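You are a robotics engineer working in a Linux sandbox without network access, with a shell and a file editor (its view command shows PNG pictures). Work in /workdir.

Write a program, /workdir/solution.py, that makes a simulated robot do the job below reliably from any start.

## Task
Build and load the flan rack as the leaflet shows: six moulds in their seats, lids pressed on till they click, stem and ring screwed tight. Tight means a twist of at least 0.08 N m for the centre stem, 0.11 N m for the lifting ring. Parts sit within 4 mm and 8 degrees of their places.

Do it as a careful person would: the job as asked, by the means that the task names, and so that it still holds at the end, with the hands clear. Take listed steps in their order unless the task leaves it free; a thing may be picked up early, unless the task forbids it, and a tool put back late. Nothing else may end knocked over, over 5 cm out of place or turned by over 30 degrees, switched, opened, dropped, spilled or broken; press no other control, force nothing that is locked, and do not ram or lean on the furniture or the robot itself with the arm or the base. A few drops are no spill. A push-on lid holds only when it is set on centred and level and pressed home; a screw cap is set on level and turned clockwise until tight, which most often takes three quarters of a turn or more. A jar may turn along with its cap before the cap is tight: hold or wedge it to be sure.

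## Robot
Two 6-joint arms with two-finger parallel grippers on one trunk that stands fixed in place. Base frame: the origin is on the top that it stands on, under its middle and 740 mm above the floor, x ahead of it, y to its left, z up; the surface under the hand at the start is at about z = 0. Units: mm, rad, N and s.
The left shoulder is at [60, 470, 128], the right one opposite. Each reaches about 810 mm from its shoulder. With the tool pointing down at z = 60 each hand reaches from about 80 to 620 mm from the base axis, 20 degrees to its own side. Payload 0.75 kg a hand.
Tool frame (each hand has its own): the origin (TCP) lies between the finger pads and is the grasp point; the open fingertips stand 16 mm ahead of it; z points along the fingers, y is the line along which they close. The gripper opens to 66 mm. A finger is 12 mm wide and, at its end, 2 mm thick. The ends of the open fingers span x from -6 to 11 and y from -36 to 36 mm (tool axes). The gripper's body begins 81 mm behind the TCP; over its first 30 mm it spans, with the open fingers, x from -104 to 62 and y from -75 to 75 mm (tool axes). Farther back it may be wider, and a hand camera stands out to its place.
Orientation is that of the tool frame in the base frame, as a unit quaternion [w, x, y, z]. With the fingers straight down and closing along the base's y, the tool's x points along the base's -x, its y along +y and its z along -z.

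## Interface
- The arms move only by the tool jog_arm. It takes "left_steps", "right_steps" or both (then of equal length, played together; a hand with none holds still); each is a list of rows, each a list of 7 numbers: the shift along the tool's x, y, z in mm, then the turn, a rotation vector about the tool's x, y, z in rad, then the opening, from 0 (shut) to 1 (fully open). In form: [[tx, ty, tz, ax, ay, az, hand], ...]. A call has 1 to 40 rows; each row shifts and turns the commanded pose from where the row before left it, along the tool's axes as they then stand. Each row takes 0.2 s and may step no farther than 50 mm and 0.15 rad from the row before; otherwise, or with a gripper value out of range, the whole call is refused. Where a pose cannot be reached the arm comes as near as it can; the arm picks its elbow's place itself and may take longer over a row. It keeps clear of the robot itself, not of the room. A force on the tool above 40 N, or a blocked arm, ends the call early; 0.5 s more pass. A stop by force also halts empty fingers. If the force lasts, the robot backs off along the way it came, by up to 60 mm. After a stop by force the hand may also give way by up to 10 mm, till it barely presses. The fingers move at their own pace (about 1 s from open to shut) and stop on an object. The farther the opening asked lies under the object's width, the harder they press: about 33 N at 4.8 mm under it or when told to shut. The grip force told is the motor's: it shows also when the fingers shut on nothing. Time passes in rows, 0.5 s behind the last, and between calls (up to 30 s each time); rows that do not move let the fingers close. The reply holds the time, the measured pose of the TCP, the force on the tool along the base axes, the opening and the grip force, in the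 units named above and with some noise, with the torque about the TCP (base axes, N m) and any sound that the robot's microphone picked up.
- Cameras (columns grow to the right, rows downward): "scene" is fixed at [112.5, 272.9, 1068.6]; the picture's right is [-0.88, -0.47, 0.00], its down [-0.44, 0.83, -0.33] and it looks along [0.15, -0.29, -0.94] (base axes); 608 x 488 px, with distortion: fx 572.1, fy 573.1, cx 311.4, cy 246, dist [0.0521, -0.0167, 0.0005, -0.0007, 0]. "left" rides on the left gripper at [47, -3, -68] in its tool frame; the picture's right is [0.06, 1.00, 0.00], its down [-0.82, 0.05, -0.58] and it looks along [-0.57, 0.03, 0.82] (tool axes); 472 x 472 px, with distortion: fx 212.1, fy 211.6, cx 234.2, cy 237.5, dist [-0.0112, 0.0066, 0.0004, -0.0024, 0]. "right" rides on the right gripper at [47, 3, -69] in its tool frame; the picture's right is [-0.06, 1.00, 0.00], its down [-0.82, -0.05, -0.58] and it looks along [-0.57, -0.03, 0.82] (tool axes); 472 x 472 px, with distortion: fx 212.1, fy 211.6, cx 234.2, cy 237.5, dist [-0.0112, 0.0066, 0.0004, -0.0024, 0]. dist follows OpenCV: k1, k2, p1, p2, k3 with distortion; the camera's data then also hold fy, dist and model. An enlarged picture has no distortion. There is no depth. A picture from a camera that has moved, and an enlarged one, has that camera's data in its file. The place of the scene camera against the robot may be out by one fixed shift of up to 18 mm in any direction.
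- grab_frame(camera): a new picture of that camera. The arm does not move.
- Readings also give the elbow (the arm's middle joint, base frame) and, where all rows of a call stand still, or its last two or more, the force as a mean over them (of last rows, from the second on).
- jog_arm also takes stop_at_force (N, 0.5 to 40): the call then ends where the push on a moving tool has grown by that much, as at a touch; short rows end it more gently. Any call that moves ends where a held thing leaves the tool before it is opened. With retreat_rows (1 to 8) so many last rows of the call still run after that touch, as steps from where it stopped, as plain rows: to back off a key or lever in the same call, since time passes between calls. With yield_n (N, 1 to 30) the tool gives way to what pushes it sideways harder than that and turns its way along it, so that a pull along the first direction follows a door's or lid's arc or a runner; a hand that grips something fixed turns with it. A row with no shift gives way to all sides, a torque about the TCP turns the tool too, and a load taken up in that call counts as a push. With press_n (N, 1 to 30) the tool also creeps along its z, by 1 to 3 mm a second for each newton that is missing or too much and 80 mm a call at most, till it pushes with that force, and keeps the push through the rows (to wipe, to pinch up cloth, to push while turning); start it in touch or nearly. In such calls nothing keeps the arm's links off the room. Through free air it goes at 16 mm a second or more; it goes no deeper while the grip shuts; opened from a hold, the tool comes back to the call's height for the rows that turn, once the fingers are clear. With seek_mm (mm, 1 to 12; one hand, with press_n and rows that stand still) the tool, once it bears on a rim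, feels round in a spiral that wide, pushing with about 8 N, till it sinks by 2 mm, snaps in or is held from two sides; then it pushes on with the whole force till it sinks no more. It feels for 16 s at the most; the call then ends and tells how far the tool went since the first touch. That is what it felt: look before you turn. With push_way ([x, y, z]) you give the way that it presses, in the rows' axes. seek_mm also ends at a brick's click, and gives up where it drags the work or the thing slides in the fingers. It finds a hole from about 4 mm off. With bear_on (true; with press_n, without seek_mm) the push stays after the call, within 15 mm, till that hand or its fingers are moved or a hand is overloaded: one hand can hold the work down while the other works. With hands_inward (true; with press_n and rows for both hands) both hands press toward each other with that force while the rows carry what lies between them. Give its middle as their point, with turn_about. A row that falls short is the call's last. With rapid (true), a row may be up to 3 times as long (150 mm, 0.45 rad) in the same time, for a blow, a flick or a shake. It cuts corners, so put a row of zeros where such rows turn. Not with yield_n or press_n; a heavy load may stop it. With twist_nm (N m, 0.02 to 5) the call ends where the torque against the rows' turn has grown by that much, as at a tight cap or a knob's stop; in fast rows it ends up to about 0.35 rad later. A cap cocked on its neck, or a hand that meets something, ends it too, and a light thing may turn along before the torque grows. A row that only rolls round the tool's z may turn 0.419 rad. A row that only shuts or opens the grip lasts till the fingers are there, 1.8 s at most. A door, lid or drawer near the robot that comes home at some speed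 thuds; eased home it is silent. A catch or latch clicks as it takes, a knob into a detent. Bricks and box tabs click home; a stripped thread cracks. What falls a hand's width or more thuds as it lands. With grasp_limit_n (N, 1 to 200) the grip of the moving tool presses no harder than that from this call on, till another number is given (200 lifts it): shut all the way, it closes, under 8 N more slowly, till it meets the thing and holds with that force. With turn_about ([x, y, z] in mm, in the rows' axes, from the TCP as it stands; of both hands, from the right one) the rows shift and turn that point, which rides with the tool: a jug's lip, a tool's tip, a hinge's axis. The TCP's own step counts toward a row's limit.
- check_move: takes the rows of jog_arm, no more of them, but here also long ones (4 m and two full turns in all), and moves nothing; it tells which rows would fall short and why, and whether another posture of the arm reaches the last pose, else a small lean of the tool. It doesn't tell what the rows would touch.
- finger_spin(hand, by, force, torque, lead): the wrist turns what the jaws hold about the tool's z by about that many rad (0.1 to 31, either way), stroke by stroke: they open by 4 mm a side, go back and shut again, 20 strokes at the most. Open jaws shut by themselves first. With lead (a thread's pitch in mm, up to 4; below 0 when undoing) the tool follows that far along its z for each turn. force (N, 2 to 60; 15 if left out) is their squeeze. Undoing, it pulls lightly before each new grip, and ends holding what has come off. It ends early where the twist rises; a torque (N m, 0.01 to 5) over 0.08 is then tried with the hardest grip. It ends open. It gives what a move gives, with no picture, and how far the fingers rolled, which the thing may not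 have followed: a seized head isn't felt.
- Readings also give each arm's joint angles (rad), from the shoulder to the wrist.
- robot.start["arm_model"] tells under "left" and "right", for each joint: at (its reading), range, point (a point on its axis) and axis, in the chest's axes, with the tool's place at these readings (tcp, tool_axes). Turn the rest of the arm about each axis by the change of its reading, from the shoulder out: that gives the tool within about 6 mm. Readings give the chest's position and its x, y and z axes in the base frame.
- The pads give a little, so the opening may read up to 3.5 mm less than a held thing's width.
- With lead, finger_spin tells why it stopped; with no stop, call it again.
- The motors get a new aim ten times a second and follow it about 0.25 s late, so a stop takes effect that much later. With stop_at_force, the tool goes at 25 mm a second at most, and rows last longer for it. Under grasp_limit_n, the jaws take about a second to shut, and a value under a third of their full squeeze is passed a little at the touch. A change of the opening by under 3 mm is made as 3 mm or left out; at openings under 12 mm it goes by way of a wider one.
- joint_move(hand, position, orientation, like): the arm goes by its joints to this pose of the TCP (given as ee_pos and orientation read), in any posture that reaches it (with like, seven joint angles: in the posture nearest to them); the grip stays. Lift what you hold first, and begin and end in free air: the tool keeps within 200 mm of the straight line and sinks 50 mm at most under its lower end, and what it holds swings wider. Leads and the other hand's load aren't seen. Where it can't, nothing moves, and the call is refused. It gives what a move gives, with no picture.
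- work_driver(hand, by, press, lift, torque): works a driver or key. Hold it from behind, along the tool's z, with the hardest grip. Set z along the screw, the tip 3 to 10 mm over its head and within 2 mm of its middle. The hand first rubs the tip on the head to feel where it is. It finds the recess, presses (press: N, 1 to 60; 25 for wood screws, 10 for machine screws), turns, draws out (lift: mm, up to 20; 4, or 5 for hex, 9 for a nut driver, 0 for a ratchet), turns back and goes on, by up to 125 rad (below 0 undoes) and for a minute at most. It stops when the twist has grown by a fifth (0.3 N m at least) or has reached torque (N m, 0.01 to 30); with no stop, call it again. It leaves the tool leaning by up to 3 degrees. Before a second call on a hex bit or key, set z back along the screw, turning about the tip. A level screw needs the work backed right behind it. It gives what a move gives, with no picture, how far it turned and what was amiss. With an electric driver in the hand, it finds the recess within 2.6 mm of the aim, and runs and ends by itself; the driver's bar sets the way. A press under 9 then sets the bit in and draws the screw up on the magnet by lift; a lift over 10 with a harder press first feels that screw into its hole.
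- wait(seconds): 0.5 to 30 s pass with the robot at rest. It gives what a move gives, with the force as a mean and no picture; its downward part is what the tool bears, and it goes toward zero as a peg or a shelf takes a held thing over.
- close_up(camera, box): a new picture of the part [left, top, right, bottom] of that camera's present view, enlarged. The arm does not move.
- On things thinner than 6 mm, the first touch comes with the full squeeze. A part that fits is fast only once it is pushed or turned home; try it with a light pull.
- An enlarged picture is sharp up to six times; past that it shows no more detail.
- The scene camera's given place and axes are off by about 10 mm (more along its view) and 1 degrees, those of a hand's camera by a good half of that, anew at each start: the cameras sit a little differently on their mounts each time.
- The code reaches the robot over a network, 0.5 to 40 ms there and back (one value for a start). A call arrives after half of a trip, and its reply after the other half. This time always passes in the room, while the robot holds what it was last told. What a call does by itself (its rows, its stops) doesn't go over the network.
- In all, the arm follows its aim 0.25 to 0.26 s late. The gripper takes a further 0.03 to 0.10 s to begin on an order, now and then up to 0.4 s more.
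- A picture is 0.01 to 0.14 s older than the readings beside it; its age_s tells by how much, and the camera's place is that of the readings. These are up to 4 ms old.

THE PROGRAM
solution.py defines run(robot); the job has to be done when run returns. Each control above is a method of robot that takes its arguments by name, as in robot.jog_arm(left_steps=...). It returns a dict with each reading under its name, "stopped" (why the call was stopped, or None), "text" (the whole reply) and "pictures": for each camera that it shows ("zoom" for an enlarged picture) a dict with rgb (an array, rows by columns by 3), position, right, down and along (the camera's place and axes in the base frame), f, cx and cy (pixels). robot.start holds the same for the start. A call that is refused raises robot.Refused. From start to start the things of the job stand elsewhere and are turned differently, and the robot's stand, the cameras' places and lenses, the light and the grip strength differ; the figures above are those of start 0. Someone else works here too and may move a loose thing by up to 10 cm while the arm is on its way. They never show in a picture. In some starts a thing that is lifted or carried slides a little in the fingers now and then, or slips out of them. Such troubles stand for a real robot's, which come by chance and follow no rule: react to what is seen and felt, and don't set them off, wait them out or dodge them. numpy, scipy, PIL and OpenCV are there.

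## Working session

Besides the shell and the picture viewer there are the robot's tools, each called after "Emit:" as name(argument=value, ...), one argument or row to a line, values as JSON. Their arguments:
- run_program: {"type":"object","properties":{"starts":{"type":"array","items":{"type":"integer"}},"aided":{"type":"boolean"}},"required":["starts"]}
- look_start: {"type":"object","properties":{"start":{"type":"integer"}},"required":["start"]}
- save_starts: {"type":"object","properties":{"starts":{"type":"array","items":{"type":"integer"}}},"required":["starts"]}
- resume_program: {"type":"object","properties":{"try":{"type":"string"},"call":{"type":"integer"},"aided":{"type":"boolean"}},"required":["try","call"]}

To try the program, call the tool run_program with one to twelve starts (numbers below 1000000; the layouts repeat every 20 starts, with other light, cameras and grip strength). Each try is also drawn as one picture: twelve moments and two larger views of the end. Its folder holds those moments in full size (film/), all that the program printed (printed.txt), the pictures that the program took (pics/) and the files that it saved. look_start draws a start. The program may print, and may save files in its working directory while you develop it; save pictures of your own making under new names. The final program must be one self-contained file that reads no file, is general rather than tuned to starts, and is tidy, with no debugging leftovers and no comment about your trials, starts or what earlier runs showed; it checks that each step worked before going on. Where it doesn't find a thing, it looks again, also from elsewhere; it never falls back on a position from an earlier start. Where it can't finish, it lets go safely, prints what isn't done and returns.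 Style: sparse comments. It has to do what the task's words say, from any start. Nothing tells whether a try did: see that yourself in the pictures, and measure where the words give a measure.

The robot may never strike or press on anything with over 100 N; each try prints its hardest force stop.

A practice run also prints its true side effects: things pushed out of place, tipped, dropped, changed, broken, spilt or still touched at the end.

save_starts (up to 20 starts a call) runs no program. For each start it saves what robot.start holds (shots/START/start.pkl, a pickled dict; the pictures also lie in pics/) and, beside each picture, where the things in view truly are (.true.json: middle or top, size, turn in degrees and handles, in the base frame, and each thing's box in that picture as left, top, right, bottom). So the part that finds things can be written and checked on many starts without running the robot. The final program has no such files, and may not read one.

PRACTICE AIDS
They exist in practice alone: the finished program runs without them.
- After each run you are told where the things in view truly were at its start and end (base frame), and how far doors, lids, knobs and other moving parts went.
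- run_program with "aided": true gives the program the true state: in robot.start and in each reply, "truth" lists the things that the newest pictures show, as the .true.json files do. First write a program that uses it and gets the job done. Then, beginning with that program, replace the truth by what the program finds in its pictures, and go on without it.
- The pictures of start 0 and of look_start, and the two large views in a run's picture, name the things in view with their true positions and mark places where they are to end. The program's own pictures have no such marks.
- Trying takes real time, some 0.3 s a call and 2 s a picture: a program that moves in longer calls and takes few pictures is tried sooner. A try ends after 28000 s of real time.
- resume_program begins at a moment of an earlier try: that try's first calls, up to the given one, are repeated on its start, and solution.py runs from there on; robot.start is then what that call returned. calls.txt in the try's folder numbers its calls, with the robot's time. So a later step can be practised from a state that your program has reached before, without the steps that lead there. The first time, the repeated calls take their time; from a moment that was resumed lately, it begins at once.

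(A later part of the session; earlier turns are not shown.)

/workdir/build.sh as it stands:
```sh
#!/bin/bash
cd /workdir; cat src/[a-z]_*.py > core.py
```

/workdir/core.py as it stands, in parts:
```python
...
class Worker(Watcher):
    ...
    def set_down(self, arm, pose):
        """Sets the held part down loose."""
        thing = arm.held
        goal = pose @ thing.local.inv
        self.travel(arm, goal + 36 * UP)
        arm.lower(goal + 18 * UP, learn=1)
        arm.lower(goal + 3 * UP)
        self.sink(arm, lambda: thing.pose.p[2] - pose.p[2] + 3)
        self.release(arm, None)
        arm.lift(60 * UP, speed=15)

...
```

```bash
cd /workdir; cat src/i_eyes.py src/c_parts.py src/a_base.py; cat sm.sh lg.sh
```

```text
# ---------------------------------------------------------------- keeping track of things

# For each part: the height at which the pads take it, its width there, and the opening to come with.
GRIPS = {BASE: (23.5, 5.6, 24), UPPER: (12.5, 22, 34), MOULD: (34, 52, 66), LID: (16, 14, 36),
         PILLAR: (57, 14, 36), STEM: (60, 14, 34), SLEEVE: (24, 19, 38), RING: (4, 22, 56)}
# Places of the tool (x, y, lean) from which each arm's side of the table is searched.
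SURVEY = {"left": ((240, 170, 0), (380, 210, 8), (380, 420, 8), (230, 400, 0)),
          "right": ((110, -190, 0), (250, -170, 0), (350, -130, 22), (370, -360, 22), (240, -390, 0))}
STOCK = {"left": {MOULD: 6, PILLAR: 3}, "right": {UPPER: 1, LID: 6, STEM: 1, SLEEVE: 1, RING: 1}}


def crowding(gap):
    return 0.1 * (18 - min(gap, 18)) ** 2


def tipping(thing, angle):
    """How far a thing may be tilted from what is believed: a slender one that stands, hardly at all."""
    return 0.025 if thing.shape in (PILLAR, STEM, BASE) and thing.pose.tilt < 0.1 else angle


class Watcher(Table):
    base = upper = None

    @property
    def tier(self):
        return self.upper or self.base

    @property
    def covered(self):
        """Whether the upper rack lies loose on the footed one and hides it."""
        return any(apart(rack.pose.p, self.base.pose.p) < 40 for rack in self.loose(UPPER))

    def refit(self, thing, view, spread, least=0.25):
        """Updates a standing thing from a picture; False if it isn't there."""
        shape, guess, view = thing.shape, thing.pose, self.shade(view, thing)
        cover = doubt(guess, Pose(shape.middle(guess)), spread)
        reach = np.clip(2 * max(spread[:3]) * view.f[0] / norm(shape.middle(guess) - view.pose.p), 8, 36)
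        reaches = np.geomspace(reach, 2, 4 + (reach > 16))
        fit = fit_shape(shape, guess, [view], cover, reaches)
        if fit.score < 0.36:
            starts = np.random.default_rng(0).multivariate_normal(np.zeros(6), cover, 8)
            fit = max([fit] + [fit_shape(shape, guess, [view], cover, reaches, guess.moved(x)) for x in starts],
                      key=lambda fit: fit.merit)
        log_fit(thing, fit, view)
        if fit.score < least or fit.count < 25:
            return False
        thing.pose = fit.pose
        return True

    def refit_held(self, arm):
        """Updates how the held part sits in the fingers; False if it isn't seen there."""
        thing = arm.held
        shape, guess, view = thing.shape, thing.pose, self.shade(arm.look(thing.cloud), thing)
        pads = arm.pose @ Pose(PAD)
        firm = doubt(guess, pads, [1, 0.3, 1, 0.01, 0.025, 0.02])
        slid = doubt(guess, pads, [4, 0.5, 5, 0.02, 0.15, 0.05]) + doubt(guess, guess, [0, 0, 0, 0, 0, 0.2])
        fits = [fit_shape(shape, guess, [view], firm, (6, 3, 2)), fit_shape(shape, guess, [view], slid, (24, 12, 6, 3, 2))]
        if max(fit.score for fit in fits) < 0.36:
            starts = np.random.default_rng(0).multivariate_normal(np.zeros(6), 2 * slid, 24)
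            fits += [fit_shape(shape, guess, [view], 4 * slid, (24, 12, 6, 3, 2), guess.moved(x)) for x in starts]
        fit = max(fits, key=lambda fit: fit.merit + 0.03 * (fit is fits[0]))
        log_held(arm, fit, view)
        if fit.score > 0.22:
            thing.pose = fit.pose
        return fit.score > 0.22

    @staticmethod
    def holds(arm, thing):
        return abs(arm.opening - GRIPS[thing.shape][1] + 1.5) < 4

    def check_held(self, arm):
        if not self.holds(arm, arm.held) or not self.refit_held(arm):
            raise Trouble(f"the {arm.held.shape.name} slipped")

    def move_rack(self, pose):
        """Puts the whole rack where its top tier has that pose."""
        self.base.pose = level([*pose.p[:2], 0], pose.yaw - (self.upper.local.yaw if self.upper else 0))

    def sees_rack(self, view, slack=2.5):
        """Updates the whole rack from a picture of its top tier."""
        tier, local = self.tier, self.tier.local
        if not self.refit(tier, view, [slack, slack, 0.15, 0.0015, 0.0015, slack / 100]):
            return False
        pose, tier.local = tier.pose, local
        self.move_rack(pose)
        return True

    def centre_mould(self, mould, view):
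        """Measures where, within the play of its seat, a mould stands."""
        if self.refit(mould, view, [1.2, 1.2, 0.1, 0.002, 0.002, 0.01]):
            mould.local = level([*mould.local.p[:2], DECK[mould.carrier.shape]], mould.local.yaw)

    def check_rack(self, view):
        if not self.sees_rack(view):
            raise Trouble("the rack is not where it was")

    def find_rack(self, arm):
        """Looks at the rack from above, and for it if it has been moved."""
        tier, was, deck = self.tier, self.tier.pose, DECK[self.tier.shape]

        def likeness(pose):
            self.move_rack(pose)
            return quick_score(tier.shape, pose, self.shade(view, tier))

        for turn in (0, 1, -1):
            view = self.inspect(arm, tier, turn)
            if self.sees_rack(view):
                return view
            view = arm.look()
            poses = [level([*plate.p[:2], was.p[2]], was.yaw + yaw) for plate in find_plates(view, was.p[2] + deck)
                     if apart(plate.p, was.p) < 125 for yaw in np.arange(-56, 60, 8) * DEG]
            if poses:
                self.move_rack(max(poses, key=likeness))
                if self.sees_rack(view, 5):
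                    return self.inspect(arm, tier, turn)
            self.move_rack(was)
        raise Trouble("the rack is not to be seen")

    def inspect(self, arm, thing, turn=0.0):
        """A picture of a thing from above, out of the way of everything."""
        target, room = thing.shape.middle(thing.pose), self.gauge(arm)
        out = bearing(target - arm.chain.shoulder) + turn
        height = max(180, target[2] + 130)

        def spot(yaw, lean):
            poses = (arm.viewpoint(target, out + yaw * DEG, lean * DEG, distance, (0 if arm.held else 10) * DEG)
                     for distance in range(170, 500, 15))
            return next((pose for pose in poses if pose.p[2] > height), Pose())

        def cost(way):
            pose = spot(*way)
            if not 70 < pose.p[0] < 380:
                return np.inf
            return effort(arm, pose) + crowding(room(pose) - 8) + 0.04 * abs(way[0]) + 0.2 * abs(way[1] - 8)

        self.travel(arm, spot(*min(itertools.product((0, -30, 30, -70, 70, -110, 110), (8, -8, 16, 24, 34, 44)), key=cost)))
        return arm.look(thing.cloud)

    def missing(self, arm, shape):
        return STOCK[arm.side][shape] - sum(thing.shape is shape for thing in self.things)

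    def survey(self, arm, fallen=False):
        """Finds all loose parts on this arm's side anew."""
        stock, views = STOCK[arm.side], []
        centre = (300, np.sign(arm.chain.shoulder[1]) * 250)
        arm.grip = FULL_OPENING
        for shift, yaw in (((0, 0, 0), 0), ((-25, 70, 0), 30), ((-25, -70, 0), -30)):
            for x, y, lean in SURVEY[arm.side]:
                self.travel(arm, within_reach(arm, Pose([x, y, 215], pointing(yaw * DEG, lean * DEG)) + shift))
                views += [arm.zoom(box) for box in ((0, 0, 256, 256), (215, 0, 471, 256))]
            if not yaw:
                self.things = [thing for thing in self.things if thing.carrier or thing.shape not in stock]
            for shape in stock:
                if self.missing(arm, shape):
                    taken = [(thing.shape, thing.pose) for thing in self.things]
                    for fit in detect(shape, views, centre, (280, 300), self.missing(arm, shape) + 3, taken, fallen or yaw):
                        self.confirm(arm, Thing(shape, fit.pose), fit.merit)
            if not any(self.missing(arm, shape) for shape in stock):
                return
        raise Trouble("not to be found: " + ", ".join(shape.name for shape in stock if self.missing(arm, shape)))

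    def confirm(self, arm, thing, merit):
        """Adds a find to the things, a doubtful one only after a closer look."""
        if merit > 0.12 and self.missing(arm, thing.shape):
            tip = tipping(thing, 0.18)
            if merit > 0.42 or self.refit(thing, self.inspect(arm, thing), [5, 5, 3, tip, tip, 0.15], 0.33):
                if not any(overlap(thing.shape, thing.pose, other.shape, other.pose) for other in self.loose(thing.shape)):
                    self.things.append(thing)


def thirds(radius, phase=0.0):
    return [radius * heading(phase + k * TURN / 3) for k in range(3)]


def is_blue(c):
    return c[..., 2] - 0.6 * c[..., 0] - 0.4 * c[..., 1] > 0.06 * (c.sum(-1) + 30)


def is_red(c):
    return c[..., 0] - c[..., 1] > np.maximum(35, 3 * (c[..., 1] - c[..., 2]))


def is_metal(c):
    return (np.ptp(c, axis=-1) < 0.33 * c.max(-1)) & (c.max(-1) > 65)


def is_black(c):
    return (c.max(-1) < 85) & (np.ptp(c, axis=-1) < 22)


def is_brass(c):
    return (c[..., 2] < 0.5 * c[..., 1]) & (c[..., 1] > 0.62 * c[..., 0])


def seat_bodies(z):
    return [(c[:2], [(25.5, z), (25.5, z + 5), (23.3, z + 5), (22.1, z + 3.8), (22.1, z)]) for c in SEATS]


PEGS, SEATS = thirds(69.0), thirds(47.0, np.pi / 3)
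AXIS = (0, 0)
TRAY_TOP = 8.0
BASE = Shape("footed rack",
             [(AXIS, [(0, 9.8), (80.9, 9.8), (80.9, 16), (0, 16)]),
              (AXIS, [(2.8, 16), (2.8, 27), (1.8, 28), (0, 28)])]
             + [(c[:2], [(3.5, 16), (3.5, 28.9), (2.4, 30), (0, 30)]) for c in PEGS] + seat_bodies(16),
             colour=is_blue)
UPPER = Shape("upper rack",
              [(AXIS, [(5.9, 0), (80.9, 0), (80.9, 4), (11, 4), (11, 24), (5.9, 24), (5.9, 0)])]
              + [(c[:2], [(4.5, 4), (4.5, 0)]) for c in PEGS] + seat_bodies(4),
              colour=is_blue)
MOULD = Shape("mould", [(AXIS, [(0, 0), (19.8, 0), (20.8, 1), (20.8, 6), (26, 32), (26, 40), (23, 40), (23, 32),
                                (18, 5.2), (0, 5.2)])], colour=is_metal)
LID = Shape("lid", [(AXIS, [(0, 0), (28.7, 0), (28.7, 8), (6.9, 8), (6.9, 20), (5.5, 21.4), (0, 21.4)])],
            colour=is_red)
PILLAR = Shape("pillar", [(AXIS, [(0, 0), (7, 0), (7, 68), (3.5, 68), (3.5, 75.9), (2.4, 77), (0, 77)])],
               colour=is_metal)
SLEEVE = Shape("sleeve", [(AXIS, [(0, 0), (9.5, 0), (9.5, 34), (6, 34), (6, 0)])], colour=is_black)
STEM = Shape("stem", [(AXIS, [(0, 0), (7, 0), (7, 66.8), (5, 68), (5, 126.4), (3, 127.6), (3, 137), (2, 138), (0, 138)])],
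             colour=is_metal)
RING = Shape("ring", [(AXIS, [(4.2, 0), (11, 0), (11, 15), (9.2, 16.2), (0, 16.2)])], loop=(31.3, 17.1, 2.8),
             colour=is_brass)
DECK = {BASE: 16, UPPER: 4}  # the height of each rack's top face
"""Builds and loads the flan rack, guided by the two hand cameras."""
import copy
import functools
import itertools

import cv2
import numpy as np
from scipy.optimize import least_squares
from scipy.spatial import ConvexHull
from scipy.spatial.transform import Rotation

cv2.setNumThreads(1)
UP = np.array([0.0, 0.0, 1.0])
DEG = np.pi / 180
TURN = 2 * np.pi
norm = np.linalg.norm


class Trouble(Exception):
    """A step did not work."""


class Lost(Trouble):
    def __init__(self, thing):
        super().__init__(f"the {thing.shape.name} is not where it was")
        self.thing = thing


# ---------------------------------------------------------------- geometry

def unit(v):
    return v / (norm(v, axis=-1, keepdims=True) + 1e-12)


def skew(v):
    return np.array([[0, -v[2], v[1]], [v[2], 0, -v[0]], [-v[1], v[0], 0]])


def rot(v):
    return cv2.Rodrigues(np.array(v, float))[0]


def rotvec(R):
    return Rotation.from_matrix(R).as_rotvec()


def swing(a, b):
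    """The shortest rotation that takes direction a to direction b."""
    axis = np.cross(a, b)
    return rot(unit(axis) * np.arctan2(norm(axis), np.dot(a, b)))


def wrap(angle, period=TURN):
    return (angle + period / 2) % period - period / 2


def heading(angle):
    return np.array([np.cos(angle), np.sin(angle), 0.0])


def bearing(v):
    return np.arctan2(v[1], v[0])


def apart(a, b):
    return np.hypot(a[0] - b[0], a[1] - b[1])


class Pose:
    def __init__(self, p=(0, 0, 0), R=None):
        self.p = np.array(p, float)
        self.R = np.eye(3) if R is None else R

    def __matmul__(self, other):
        return Pose(self.p + self.R @ other.p, self.R @ other.R)

    def __call__(self, points):
        return np.asarray(points, float) @ self.R.T + self.p

    def __add__(self, shift):
        return Pose(self.p + shift, self.R)

    @property
    def inv(self):
        return Pose(-self.R.T @ self.p, self.R.T)

    @property
    def axis(self):
        return self.R[:, 2]

    @property
    def tilt(self):
        return np.arccos(np.clip(self.R[2, 2], -1, 1))

    @property
    def yaw(self):
        return np.arctan2(self.R[1, 0] - self.R[0, 1], self.R[0, 0] + self.R[1, 1])

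    def moved(self, x):
        return Pose(self.p + x[:3], rot(x[3:]) @ self.R)

    def minus(self, other):
        return np.r_[self.p - other.p, rotvec(self.R @ other.R.T)]


def level(p, yaw=0.0):
    return Pose(p, rot(UP * yaw))
#!/bin/bash
for d in runs/$1*; do echo "== $d"; grep -E "${2:-CHECK|JIGGLE|STUCK|SLID|Trouble|Error|stopped|crack|thud|TROUBLE|WEAK}" $d/log.txt | grep -Ev 'raise|except' | sed -E 's/([a-z ]*WEAK [0-9./]*) .*/\1/; s/(WEAK 0)\.([0-9]{2})/\1,\2/; s/([0-9]\.[0-9])[0-9]+/\1/g; s/\[ +/[/g; s/ +/ /g; s/CHECKPOINT ([a-z0-9]*) t=/<\1>/; s/> jog_arm.*(heard|stopped)/\1/; s/stopped in row.*torque grew.*/twist/; s/^ ?([0-9]+) (seated|offset|heard: snap)/\2/; s/seated //; s/refit //' | cut -c1-120 | tr '\n' ';' | sed 's/heard: snap;/!/g'; echo; done
#!/bin/bash
# run from to [grep -v pattern]
awk -v a=$2 -v b=$3 '$1+0>=a && $1+0<=b' runs/$1*/log.txt | grep -Ev "${4:-zzzz}" | sed -E 's/ trail .*//; s/\[ +/[/g; s/ +/ /g; s/footed rack/base/' | cut -c1-${W:-170}
```

```bash
cd /workdir; sed -i 's/self.sink(arm, lambda: thing.pose.p\[2\] - pose.p\[2\] + 3)/self.sink(arm, lambda: thing.pose.p[2] - pose.p[2] + 3, 5)/' src/j_hands.py; ./build.sh; grep -n "pose.p\[2\] + 3" core.py
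```

```text
1287:        self.sink(arm, lambda: thing.pose.p[2] - pose.p[2] + 3, 5)
```

Emit:
run_program(
  starts=[1,10,18,13,5,7],
)

```text
start 1: the program ran to its end; ended at 2891 s after 2108 calls; force stops 17, the hardest at 43 N; side effects: fl lid5 is still touched; picture: runs/026_start1/film.png
truly, at the start (base frame, mm): footed flan rack middle [228.0, 24.0, 15.0], turned 170.0 degrees; pillar middle [225.0, 228.0, 47.0], turned -91.0 degrees; pillar middle [315.0, 228.0, 47.0], turned -91.0 degrees; pillar middle [405.0, 227.0, 47.0], turned -91.0 degrees; upper flan rack middle [424.0, -6.0, 20.0], turned -90.0 degrees; flan mould middle [222.0, 403.0, 28.0], turned -91.0 degrees; flan mould middle [221.0, 315.0, 28.0], turned -91.0 degrees; flan mould middle [317.0, 403.0, 28.0], turned -91.0 degrees; flan mould middle [316.0, 315.0, 28.0], turned -91.0 degrees; flan mould middle [412.0, 402.0, 28.0], turned -91.0 degrees; flan mould middle [411.0, 314.0, 28.0], turned -91.0 degrees; stem sleeve middle [315.0, -195.0, 9.0], turned 171.0 degrees; mould lid middle [253.0, -325.0, 19.0], turned -95.0 degrees; mould lid middle [246.0, -415.0, 19.0], turned -95.0 degrees; mould lid middle [348.0, -333.0, 19.0], turned -95.0 degrees; mould lid middle [340.0, -422.0, 19.0], turned -95.0 degrees
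truly, at the end (base frame, mm): footed flan rack middle [234.0, 1.0, 15.0], turned -158.0 degrees; pillar middle [277.0, 56.0, 55.0], turned -74.0 degrees; pillar middle [165.0, 11.0, 55.0], turned -129.0 degrees; pillar middle [259.0, -62.0, 55.0], turned -164.0 degrees; upper flan rack middle [234.0, 1.0, 96.0], turned -39.0 degrees; flan mould middle [216.0, 44.0, 108.0], turned -141.0 degrees; flan mould middle [217.0, 44.0, 36.0], turned -129.0 degrees; flan mould middle [206.0, -35.0, 108.0], turned -55.0 degrees; flan mould middle [278.0, -6.0, 134.0], turned 120.0 degrees; stem sleeve middle [233.0, 2.0, 125.0], turned -127.0 degrees; mould lid middle [217.0, 44.0, 62.0], turned -148.0 degrees; mould lid middle [206.0, -35.0, 134.0], turned -43.0 degrees; mould lid middle [216.0, 44.0, 134.0], turned 173.0 degrees; mould lid middle [277.0, -6.0, 159.0], turned 110.0 degrees; lifting ring middle [234.0, 1.0, 168.0], turned 140.0 degrees; cork trivet middle [411.0, -66.0, 4.0], turned -90.0 degrees
the lid is not in its place: looking again
the lid doesn't go into its place: looking again
the lid doesn't go into its place: looking again
the lid doesn't go into its place: looking again
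the lid doesn't go into its place: looking again
core.Trouble: the lid doesn't go into its place

start 10: the program ran to its end; ended at 440 s after 255 calls; force stops 0; side effects: none; picture: runs/026_start10/film.png
truly, at the start (base frame, mm): footed flan rack middle [216.0, 108.0, 15.0], turned -2.0 degrees; pillar middle [235.0, 290.0, 47.0], turned -90.0 degrees; pillar middle [325.0, 290.0, 47.0], turned -90.0 degrees; pillar middle [415.0, 290.0, 47.0], turned -90.0 degrees; upper flan rack middle [406.0, 7.0, 20.0], turned -94.0 degrees; flan mould middle [230.0, 465.0, 28.0], turned -90.0 degrees; flan mould middle [248.0, 397.0, 28.0], turned -7.0 degrees; flan mould middle [325.0, 465.0, 28.0], turned -90.0 degrees; flan mould middle [325.0, 377.0, 28.0], turned -90.0 degrees; flan mould middle [420.0, 465.0, 28.0], turned -90.0 degrees; flan mould middle [420.0, 377.0, 28.0], turned -90.0 degrees; stem sleeve middle [499.0, -366.0, 9.0], turned 91.0 degrees; mould lid middle [231.0, -258.0, 19.0], turned -88.0 degrees; mould lid middle [235.0, -348.0, 19.0], turned -88.0 degrees; mould lid middle [326.0, -254.0, 19.0], turned -88.0 degrees; mould lid middle [339.0, -392.0, 16.0], turned 120.0 degrees
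truly, at the end (base frame, mm): footed flan rack middle [207.0, -1.0, 15.0], turned -30.0 degrees; pillar middle [235.0, 290.0, 47.0], turned -90.0 degrees; pillar middle [325.0, 290.0, 47.0], turned -90.0 degrees; pillar middle [415.0, 290.0, 47.0], turned -90.0 degrees; upper flan rack middle [406.0, 7.0, 20.0], turned -94.0 degrees; flan mould middle [230.0, 465.0, 28.0], turned -90.0 degrees; flan mould middle [183.0, 39.0, 36.0], turned -35.0 degrees; flan mould middle [325.0, 465.0, 28.0], turned -90.0 degrees; flan mould middle [330.0, 374.0, 28.0], turned -81.0 degrees; flan mould middle [420.0, 465.0, 28.0], turned -90.0 degrees; flan mould middle [420.0, 377.0, 28.0], turned -90.0 degrees; stem sleeve middle [499.0, -366.0, 9.0], turned 91.0 degrees; mould lid middle [231.0, -258.0, 19.0], turned -88.0 degrees; mould lid middle [235.0, -348.0, 19.0], turned -88.0 degrees; mould lid middle [326.0, -254.0, 19.0], turned -88.0 degrees; mould lid middle [339.0, -392.0, 16.0], turned 120.0 degrees
the left arm was stopped: stopped in row 5 (left hand): the held thing left the tool; the commanded pose is now the measured one: looking again
the mould is not where it was: looking again
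core.Trouble: the left arm can't get there

start 18: the program ran to its end; ended at 1847 s after 1224 calls; force stops 9, the hardest at 42 N; side effects: none; picture: runs/026_start18/film.png
truly, at the start (base frame, mm): footed flan rack middle [361.0, 100.0, 15.0], turned 86.0 degrees; pillar middle [285.0, 240.0, 47.0], turned -90.0 degrees; pillar middle [375.0, 240.0, 47.0], turned -90.0 degrees; pillar middle [465.0, 240.0, 47.0], turned -90.0 degrees; upper flan rack middle [460.0, -80.0, 20.0], turned -90.0 degrees; flan mould middle [296.0, 415.0, 28.0], turned 41.0 degrees; flan mould middle [262.0, 326.0, 28.0], turned -75.0 degrees; flan mould middle [375.0, 415.0, 28.0], turned -90.0 degrees; flan mould middle [375.0, 327.0, 28.0], turned -90.0 degrees; flan mould middle [470.0, 327.0, 28.0], turned -90.0 degrees; stem sleeve middle [366.0, -174.0, 9.0], turned 4.0 degrees; mould lid middle [280.0, -307.0, 19.0], turned -90.0 degrees; mould lid middle [278.0, -447.0, 16.0], turned 23.0 degrees; mould lid middle [375.0, -307.0, 19.0], turned -90.0 degrees; mould lid middle [375.0, -397.0, 19.0], turned -90.0 degrees; mould lid middle [477.0, -287.0, 19.0], turned 21.0 degrees
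truly, at the end (base frame, mm): footed flan rack middle [217.0, -3.0, 15.0], turned 95.0 degrees; pillar middle [246.0, 59.0, 55.0], turned 171.0 degrees; pillar middle [149.0, -10.0, 55.0], turned -132.0 degrees; upper flan rack middle [218.0, -3.0, 96.0], turned -25.0 degrees; stem sleeve middle [218.0, -4.0, 125.0], turned -56.0 degrees; mould lid middle [199.0, -46.0, 134.0], turned 102.0 degrees; mould lid middle [265.0, -1.0, 134.0], turned -85.0 degrees; mould lid middle [191.0, 34.0, 62.0], turned -64.0 degrees; mould lid middle [192.0, 35.0, 134.0], turned 89.0 degrees; centre stem middle [217.0, -3.0, 85.0], turned -39.0 degrees; lifting ring middle [217.0, -3.0, 168.0], turned 47.0 degrees; flan rack board middle [375.0, -315.0, 9.0], turned -90.0 degrees; flan rack board middle [375.0, 335.0, 4.0], turned -90.0 degrees; cork trivet middle [460.0, -80.0, 4.0], turned -90.0 degrees
the lid doesn't go into its place: looking again
the lid has turned in the fingers: looking again
DONE

start 13: the program ran to its end; ended at 1369 s after 851 calls; force stops 0; side effects: none; picture: runs/026_start13/film.png
truly, at the start (base frame, mm): footed flan rack middle [222.0, 44.0, 15.0], turned -6.0 degrees; pillar middle [237.0, 240.0, 47.0], turned -92.0 degrees; pillar middle [327.0, 237.0, 47.0], turned -92.0 degrees; pillar middle [417.0, 234.0, 47.0], turned -92.0 degrees; upper flan rack middle [418.0, -62.0, 20.0], turned -94.0 degrees; flan mould middle [238.0, 415.0, 28.0], turned -92.0 degrees; flan mould middle [231.0, 314.0, 28.0], turned -175.0 degrees; flan mould middle [333.0, 412.0, 28.0], turned -92.0 degrees; flan mould middle [330.0, 324.0, 28.0], turned -92.0 degrees; flan mould middle [428.0, 409.0, 28.0], turned -92.0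 degrees; flan mould middle [481.0, 204.0, 24.0], turned 180.0 degrees; stem sleeve middle [399.0, -186.0, 17.0], turned 116.0 degrees; mould lid middle [221.0, -312.0, 19.0], turned 118.0 degrees; mould lid middle [230.0, -397.0, 19.0], turned -90.0 degrees; mould lid middle [415.0, -308.0, 19.0], turned 56.0 degrees; mould lid middle [348.0, -421.0, 19.0], turned -53.0 degrees
truly, at the end (base frame, mm): footed flan rack middle [220.0, -1.0, 15.0], turned -30.0 degrees; pillar middle [151.0, -2.0, 54.0], turned -137.0 degrees; pillar middle [254.0, -61.0, 54.0], turned -110.0 degrees; upper flan rack middle [220.0, -1.0, 96.0], turned -30.0 degrees; flan mould middle [196.0, -41.0, 108.0], turned 120.0 degrees; flan mould middle [266.0, -2.0, 108.0], turned 179.0 degrees; flan mould middle [196.0, 38.0, 108.0], turned -77.0 degrees; stem sleeve middle [220.0, -2.0, 125.0], turned 147.0 degrees; mould lid middle [196.0, -41.0, 134.0], turned -45.0 degrees; mould lid middle [197.0, -43.0, 62.0], turned 145.0 degrees; mould lid middle [196.0, 38.0, 134.0], turned 51.0 degrees; mould lid middle [266.0, -2.0, 62.0], turned -101.0 degrees; mould lid middle [266.0, -2.0, 134.0], turned -95.0 degrees; centre stem middle [220.0, -1.0, 85.0], turned -53.0 degrees; lifting ring middle [220.0, -1.0, 168.0], turned 31.0 degrees; flan rack board middle [325.0, -315.0, 9.0], turned -90.0 degrees
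DONE

start 5: the program ran to its end; ended at 1116 s after 754 calls; force stops 1, the hardest at 49 N; side effects: fl eye is still touched; fl rack is still touched; picture: runs/026_start5/film.png
truly, at the start (base frame, mm): footed flan rack middle [225.0, 83.0, 15.0], turned -177.0 degrees; pillar middle [230.0, 277.0, 47.0], turned -92.0 degrees; pillar middle [320.0, 275.0, 47.0], turned -92.0 degrees; pillar middle [410.0, 272.0, 47.0], turned -92.0 degrees; upper flan rack middle [415.0, 7.0, 20.0], turned -93.0 degrees; flan mould middle [230.0, 452.0, 28.0], turned -92.0 degrees; flan mould middle [227.0, 364.0, 28.0], turned -92.0 degrees; flan mould middle [325.0, 450.0, 28.0], turned -92.0 degrees; flan mould middle [322.0, 362.0, 28.0], turned -92.0 degrees; flan mould middle [420.0, 447.0, 28.0], turned -92.0 degrees; flan mould middle [417.0, 359.0, 28.0], turned -92.0 degrees; stem sleeve middle [299.0, -191.0, 25.0], turned -117.0 degrees; mould lid middle [230.0, -278.0, 19.0], turned -86.0 degrees; mould lid middle [235.0, -368.0, 19.0], turned -86.0 degrees; mould lid middle [324.0, -272.0, 19.0], turned -86.0 degrees; mould lid middle [401.0, -360.0, 19.0], turned -87.0 degrees
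truly, at the end (base frame, mm): footed flan rack middle [203.0, -9.0, 15.0], turned -152.0 degrees; pillar middle [240.0, 50.0, 55.0], turned -63.0 degrees; pillar middle [135.0, -6.0, 55.0], turned -138.0 degrees; upper flan rack middle [204.0, -9.0, 96.0], turned -31.0 degrees; flan mould middle [230.0, 452.0, 28.0], turned -92.0 degrees; flan mould middle [325.0, 450.0, 28.0], turned -92.0 degrees; flan mould middle [420.0, 447.0, 28.0], turned -92.0 degrees; stem sleeve middle [204.0, -8.0, 125.0], turned -115.0 degrees; mould lid middle [235.0, -368.0, 19.0], turned -86.0 degrees; mould lid middle [401.0, -360.0, 19.0], turned -87.0 degrees; mould lid middle [486.0, -374.0, 15.0], turned -7.0 degrees; centre stem middle [203.0, -9.0, 85.0], turned -55.0 degrees; lifting ring middle [193.0, -149.0, 85.0], turned 116.0 degrees; flan rack board middle [325.0, -280.0, 9.0], turned -86.0 degrees; flan rack board middle [323.0, 370.0, 4.0], turned -92.0 degrees; cork trivet middle [415.0, 7.0, 4.0], turned -93.0 degrees
the ring doesn't go into its place: looking again
the ring doesn't go into its place: looking again
core.Trouble: the right arm was stopped: stopped in row 35 (right hand): the force on the tool passed its limit at 49 N (the readings are from after the stop); the commanded pose is now the measured one

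start 7: the program ran to its end; ended at 1371 s after 872 calls; force stops 0; side effects: none; picture: runs/026_start7/film.png
truly, at the start (base frame, mm): footed flan rack middle [286.0, 67.0, 15.0], turned -90.0 degrees; pillar middle [273.0, 235.0, 47.0], turned -94.0 degrees; pillar middle [363.0, 229.0, 47.0], turned -94.0 degrees; pillar middle [453.0, 223.0, 47.0], turned -94.0 degrees; upper flan rack middle [470.0, -63.0, 20.0], turned -88.0 degrees; flan mould middle [289.0, 399.0, 28.0], turned 1.0 degrees; flan mould middle [290.0, 312.0, 28.0], turned 47.0 degrees; flan mould middle [375.0, 403.0, 28.0], turned -94.0 degrees; flan mould middle [369.0, 316.0, 28.0], turned -94.0 degrees; flan mould middle [470.0, 397.0, 28.0], turned -94.0 degrees; flan mould middle [464.0, 309.0, 28.0], turned -94.0 degrees; stem sleeve middle [426.0, -236.0, 25.0], turned -118.0 degrees; mould lid middle [295.0, -340.0, 19.0], turned -80.0 degrees; mould lid middle [311.0, -428.0, 19.0], turned -80.0 degrees; mould lid middle [388.0, -323.0, 19.0], turned -80.0 degrees; mould lid middle [398.0, -437.0, 19.0], turned -162.0 degrees
truly, at the end (base frame, mm): footed flan rack middle [198.0, -1.0, 15.0], turned -30.0 degrees; pillar middle [129.0, 0.0, 54.0], turned -75.0 degrees; pillar middle [232.0, -61.0, 54.0], turned -49.0 degrees; pillar middle [233.0, 59.0, 54.0], turned -124.0 degrees; upper flan rack middle [198.0, -1.0, 96.0], turned -31.0 degrees; flan mould middle [175.0, 39.0, 36.0], turned 15.0 degrees; flan mould middle [173.0, -42.0, 36.0], turned 91.0 degrees; flan mould middle [174.0, -40.0, 108.0], turned -65.0 degrees; flan mould middle [244.0, -1.0, 108.0], turned 26.0 degrees; flan mould middle [175.0, 39.0, 108.0], turned -154.0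 degrees; stem sleeve middle [198.0, -1.0, 125.0], turned -74.0 degrees; mould lid middle [173.0, -42.0, 62.0], turned -21.0 degrees; mould lid middle [175.0, 39.0, 134.0], turned -26.0 degrees; mould lid middle [244.0, -1.0, 134.0], turned 67.0 degrees; mould lid middle [174.0, -40.0, 134.0], turned -50.0 degrees; lifting ring middle [198.0, -1.0, 168.0], turned 171.0 degrees
the lid is not where it was: looking again
DONE
```

```bash
cd /workdir; ./sm.sh 026 | cut -c1-2500
```

```text
== runs/026_start1
 90 <prepare>117; 111 <centre>150; 180 twist; 191 twist; 197 <stem>323; 247 mould WEAK 0,29/424; 272 <moulds>449; 326 STUCK lid [0.1 0.4 6.0]; 329 held lid SLID 0.4/189 pad [3.8 -0.1 8.3] axis [-14.4 -0.4] moved [0.4 -0.1 -0.2] [-1.0 1.5 -5.4] open 12.6; 330 mould WEAK 0,33/178; 371 <lids>597; 449 <pillars>707; 494 JIGGLE 8.7; 495 JIGGLE 8.9; 496 JIGGLE 8.8; 497 JIGGLE 8.9; 498 JIGGLE 8.7; 499 JIGGLE 9.1; 500 STUCK upper rack [1.1 -2.2 8.7]; 503 held upper rack SLID 0.5/554 pad [1.8 -0.3 9.0] axis [-10.2 -0.6] moved [-0.1 1.3 -0.9] [-1.1 1.0 -4.7] open 20.7; 522 <upper>813; 554 <sleeve>872; 573 STUCK ring [0.0 -0.1 8.5]; 576 held ring SLID 0.4/154 pad [2.5 -0.7 10.9] axis [-56.6 -0.6] moved [-0.6 -0.4 0.8] [-4.2 -0.4 0.3] open 20.9; 583 STUCK ring [1.8 0.3 8.9]; 591 STUCK ring [0.1 -0.6 8.6]; 601 STUCK ring [0.8 1.3 8.8]; 604 held ring SLID 0.4/145 pad [3.0 -0.3 10.1] axis [-56.7 0.2] moved [0.6 0.4 -0.9] [4.0 0.6 -0.3] open 20.9; 613 STUCK ring [1.1 -1.4 8.4]; 622 STUCK ring [-0.6 0.6 8.8]; 631 STUCK ring [-0.8 -2.8 6.8]; 639 STUCK ring [0.2 0.7 8.6]; 642 held ring SLID 0.4/145 pad [3.1 -0.2 10.0] axis [-56.7 0.4] moved [0.2 0.3 -0.5] [6.4 0.4 1.0] open 20.9; 648 STUCK ring [1.8 0.6 8.4]; 651 held ring SLID 0.4/154 pad [2.2 -0.8 11.2] axis [-56.7 -0.6] moved [-0.9 -0.5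 1.1] [-4.0 0.0 0.5] open 20.9; 665 ring WEAK 0,25/139; 677 ring WEAK 0,24/123; 690 ring WEAK 0,27/123; 700 ring WEAK 0,25/123; 710 ring WEAK 0,30/113; 720 ring WEAK 0,26/118; 730 ring WEAK 0,25/121; 741 ring WEAK 0,31/115; 745 twist; 751 ring WEAK 0,19/119; 758 twist; 765 <ring>1202; 814 mould WEAK 0,29/417; 840 <moulds2>1321; 855 mould WEAK 0,26/127; 881 mould WEAK 0,13/28; 884 mould WEAK 0,00/0; 898 stopped in row 2 (right hand): the force on the tool passed its limit at 40 N (the readings are from after the stop; 913 mould WEAK 0,19/73; 916 mould WEAK 0,00/0; 931 TROUBLE Trouble('the lid is not in its place'); 950 mould WEAK 0,05/120; 953 mould WEAK 0,06/99; 974 STUCK lid [0.2 0.8 -7.0]; 977 held lid SLID 0.5/162 pad [1.7 -0.1 8.9] axis [-12.0 -0.4] moved [-2.1 0.3 -7.4] [-0.5 -0.2 0.4] open 12.5; 978 mould WEAK 0,07/78; 994 STUCK lid [-0.2 -0.4 0.9]; 998 mould WEAK 0,06/69;1014 STUCK lid [-1.3 0.3 0.8];1018 mould WEAK 0,05/75;1032 STUCK lid [-0.1 0.2 0.9];1036 mould WEAK 0,05/39;1053 stopped in row 2 (right hand): the force on the tool passed its limit at 40 N (the readings are from after the stop;1053 STUCK lid [1.2 0.6 1.3];1057 mould WEAK 0,05/53;1075 STUCK lid [-0.7 -0.5 1.0];1079 m
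== runs/026_start10
 88 <prepare>112; 108 <centre>141; 178 twist; 188 twist; 194 <stem>310; 220 mould WEAK 0,28/427; 227 stopped in row 5 (left hand): the held thing left the tool; the commanded pose is now the measured one; 227 TROUBLE Trouble('the left arm was stopped: stopped in row 5 (left hand): the held thing left the tool; the commande; 250 mould WEAK 0,27/409; 252 mould WEAK 0,12/402; 252 TROUBLE Lost('the mould is not where it was');core.Trouble: the left arm can't get there;
== runs/026_start13
 82 <prepare>110; 102 <centre>139; 177 twist; 188 twist; 194 <stem>327; 268 mould WEAK 0,32/410; 269 <moulds>451; 357 <lids>583; 425 STUCK pillar [-0.3 -1.3 15.4]; 428 held pillar SLID 0.4/135 pad [2.7 0.7 9.1] axis [-7.0 -0.1] moved [-3.1 0.1 0.5] [-1.2 -3.2 -7.2] open 12.6; 443 <pillars>710; 455 held upper rack SLID 0.6/577 pad [4.0 -0.0 7.5] axis [0.4 0.1] moved [1.6 -0.0 0.1] [0.1 -0.2 -5.8] open 20.7; 482 <upper>773; 511 <sleeve>812; 522 held ring SLID 0.5/158 pad [-0.8 0.3 15.6] axis [-49.9 0.9] moved [-4.2 0.1 5.2] [-0.7 -5.6 -0.2] open 21.1; 530 STUCK ring [-1.4 -0.9 8.4]; 544 STUCK ring [-0.7 0.1 8.0]; 654 twist; 666 twist; 673 <ring>1095; 751 <moulds2>1218; 844 <lids2>1357;
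== runs/026_start18
 81 <prepare>102; 101 <centre>131; 168 twist; 178 twist; 184 <stem>294; 253 <moulds>408; 304 STUCK lid [1.8 0.7 5.1]; 307 held lid SLID 0.5/192 pad [4.2 1.1 9.2] axis [-16.1 -0.8] moved [0.9 0.3 -0.4] [3.4 3.4 16.9] open 12.6; 313 STUCK lid [1.4 0.0 5.7]; 316 held lid SLID 0.5/191 pad [4.1 1.2 9.3] axis [-17.0 -1.1] moved [0.2 0.1 -0.1] [1.1 1.0 4.7] open 12.6; 361 <lids>555; 395 footed rack WEAK 0,32/217; 398 footed rack WEAK 0,32/203; 407 footed rack WEAK 0,31/179; 417 held pillar WEAK ; 420 held pillar WEAK ; 421 footed rack WEAK 0,32/97; 439 <pillars>663; 460 STUCK upper rack [-0.0 -0.6 59.3]; 468 STUCK upper rack [-2.8 -0.6 58.2]; 477 STUCK upper rack [0.1 0.8 59.3]; 484 STUCK upper rack [0.5 -1.0 59.4]; 529 JIGGLE 8.0; 530 JIGGLE 7.7; 540 <upper>788; 550 held sleeve SLID 0.4/88 pad [4.7 2.2 10.5] axis [-49.5 2.8] moved [0.5 0.0 -0.4] [5.6 1.8 0.7] open 17.8; 553 held sleeve SLID 0.6/132 pad [3.8 1.0 10.4] axis [-46.6 0.3] moved [-2.2 -0.1 1.9] [-45.9 -3.7 -26.9] open 17.8; 580 <sleeve>845; 599 STUCK ring [0.8 0.0 8.7]; 607 STUCK ring [2.3 0.3 8.7]; 615 STUCK ring [2.1 -1.2 8.8]; 623 STUCK ring [0.2 0.5 8.8]; 631 STUCK ring [0.2 -1.0 8.9]; 639 STUCK ring [3.2 -0.0 8.9]; 647 STUCK ring [0.7 1.8 8.2]; 656 STUCK ring [-0.4 1.2 7.4]; 664 STUCK ring [1.3 -1.3 8.8]; 672 STUCK ring [2.5 1.5 8.7]; 782 twist; 794 twist; 801 <ring>1188; 823 mould WEAK 0,32/414; 853 held mould SLID 0.5/412 pad [3.0 0.2 12.0] axis [-8.9 0.1] moved [-1.7 -0.3 2.0] [0.6 -4.0 0.4] open 49.8; 865 <moulds2>1292; 938 STUCK lid [1.5 -1.0 5.9]; 942 mould WEAK 0,08/35; 948 STUCK lid [-1.6 -0.2 4.7]; 951 held lid SLID 0.4/186 pad [2.5 1.2 9.9] axis [-16.7 -1.9] moved [1.1 0.5 -0.5] [3.9 4.3 22.0] open 12.6; 952 mould WEAK 0,20/60; 957 STUCK lid [-0.1 -0.2 6.2]; 961 mould WEAK 0,08/77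; 967 STUCK lid [-1.7 -1.8 6.4]; 971 mould WEAK 0,16/87; 975 STUCK lid [-2.6 0.4 6.1]; 979 mould WEAK 0,08/100; 983 STUCK lid [-4.2 0.9 6.1]; 987 mould WEAK 0,15/122; 992 STUCK lid [0.7 -0.7 9.6]; 996 mould WEAK 0,08/63;1003 STUCK lid [-0.9 0.9 9.7];1007 mould WEAK 0,07/81;1012 STUCK lid [-3.8 -2.3 5.6];1016 mould WEAK 0,09/98;1022 STUCK lid [0.1 -1.4 11.7];1026 mould WEAK 0,07/73;1036 STUCK lid [-1.2 1.6 12.3];1040 mould WEAK 0,06/71;1050 STUCK lid [-2.4 1.3 11.2];1052 TROUBLE Trouble("the lid doesn't go into its place");1061 held lid SLID 0.4/182 pad [1.7 1.3 10.2] axis [-26.5 -1.5] moved [1.3 0.5 -0.6] [7.2 8.6 19.4] open 12.6;1072 STUCK lid [-6.9 -6.7 14.0];1076 mould WEAK 0,21/70;1081 stopped in row 9 (rig
== runs/026_start5
 94 <prepare>120; 115 <centre>151; 183 twist; 194 twist; 200 <stem>334; 216 footed rack WEAK 0,33/339; 225 mould WEAK 0,29/422; 236 footed rack WEAK 0,33/292; 250 footed rack WEAK 0,29/478; 250 mould WEAK 0,25/421; 274 footed rack WEAK 0,30/389; 274 mould WEAK 0,31/419; 275 <moulds>462; 338 held lid SLID 0.4/179 pad [2.4 -0.2 9.8] axis [-17.8 -1.7] moved [0.8 0.2 0.3] [-1.4 5.2 0.1] open 12.5; 341 held lid SLID 0.4/184 pad [3.2 0.1 8.7] axis [-12.8 -0.2] moved [-0.5 -0.1 -0.7] [7.9 -4.6 23.1] open 12.5; 349 STUCK lid [0.9 -0.6 5.1]; 366 <lids>601; 444 <pillars>716; 485 <upper>777; 521 <sleeve>822; 531 held ring SLID 0.5/161 pad [-0.8 -0.5 12.9] axis [-50.2 0.9] moved [-3.2 -0.7 4.2] [-1.5 -4.3 -1.0] open 21.0; 540 STUCK ring [1.3 -0.2 8.4]; 549 STUCK ring [1.7 -0.1 8.5]; 558 STUCK ring [1.6 0.8 8.4]; 566 STUCK ring [0.1 1.3 8.6]; 576 STUCK ring [1.4 -1.7 8.2]; 585 STUCK ring [1.8 -0.8 8.3]; 593 STUCK ring [-0.5 -1.1 8.5]; 601 STUCK ring [1.5 1.5 8.5]; 609 STUCK ring [2.1 -2.0 8.2]; 617 STUCK ring [3.4 0.9 8.3]; 625 STUCK ring [-0.5 -2.1 8.3]; 633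 STUCK ring [0.5 0.0 8.4]; 635 TROUBLE Trouble("the ring doesn't go into its place"); 644 held ring WEAK ; 649 STUCK ring [0.1 0.5 7.6]; 652 held ring SLID 0.3/167 pad [-0.5 -3.6 12.6] axis [-50.4 1.1] moved [-0.0 -1.0 0.0] [-10.0 0.5 -5.4] open 21.0; 658 STUCK ring [-0.1 -0.9 7.9]; 666 STUCK ring [2.0 -0.6 7.9]; 669 held ring SLID 0.3/164 pad [-1.3 -6.0 14.2] axis [-50.3 0.2] moved [-0.4 -1.4 0.8] [-7.0 -0.1 -3.1] open 21.0; 676 STUCK ring [-0.4 0.9 7.4]; 679 held ring SLID 0.3/155 pad [0.4 -6.5 11.6] axis [-50.4 0.5] moved [1.7 -0.4 -2.6] [-3.3 0.2 -2.1] open 21.0; 684 STUCK ring [0.7 1.5 7.1]; 687 held ring WEAK SLID 0.3/149 pad [0.4 -5.9 11.6] axis [-50.4 0.6] moved [-0.0 0.6 0.0] [13.9 -0.2 7.4] open 21.0; 693 STUCK ring [-1.2 -0.4 7.3]; 696 held ring SLID 0.3/150 pad [0.3 -7.2 12.0] axis [-50.5 0.6] moved [-0.0 -1.4 0.4] [-14.5 0.4 -7.9] open 21.0; 703 STUCK ring [0.5 1.5 6.8]; 706 held ring WEAK ; 712 STUCK ring [3.2 -1.0 7.1]; 715 held ring WEAK ; 723 STUCK ring [2.0 2.0 7.0]; 726 held ring WEAK SLID 0.2/154 pad [-0.4 -8.8 13.0] axis [-50.5 0.4] moved [0.4 -0.1 -0.6] [-11.6 0.2 -5.8] open 21.0; 731 STUCK ring [0.0 -1.7 6.8]; 734 held ring WEAK ; 740 STUCK ring [2.2 -0.9 7.2]; 743 held ring WEAK ; 749 STUCK ring [0.2 2.1 12.5]; 751 TROUBLE Trouble("the ring doesn't go into its place"); 754 stopped in row 35 (right hand): the force on the tool passed its limit at 49 N (the readings are from after the sto;core
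== runs/026_start7
 88 <prepare>111; 108 <centre>141; 177 twist; 189 twist; 195 <stem>327; 266 <moulds>445; 308 mould WEAK 0,31/84; 347 <lids>566; 404 held pillar WEAK ; 407 held pillar WEAK ; 417 <pillars>665; 471 STUCK upper rack [-1.2 1.7 16.1]; 496 <upper>772; 523 STUCK sleeve [0.4 -1.2 3.3]; 542 <sleeve>836; 552 held ring WEAK ; 555 held ring WEAK SLID 0.3/175 pad [1.6 -0.2 10.7] axis [56.6 -0.6] moved [0.0 -0.0 0.3] [4.0 0.5 -0.7] open 21.1; 572 ring WEAK 0,31/145; 585 ring WEAK 0,31/117; 597 ring WEAK 0,29/130; 607 ring WEAK 0,29/126; 617 ring WEAK 0,31/129; 627 ring WEAK 0,30/130; 638 ring WEAK 0,31/132; 648 ring WEAK 0,30/132; 658 ring WEAK 0,28/131; 662 twist; 668 ring WEAK 0,17/131; 674 twist; 681 <ring>1076; 752 <moulds2>1192; 755 lid WEAK 0,02/255; 755 TROUBLE Lost('the lid is not where it was'); 820 mould WEAK 0,31/108; 846 mould WEAK 0,00/0; 849 mould WEAK 0,00/0; 865 <lids2>1360;
```

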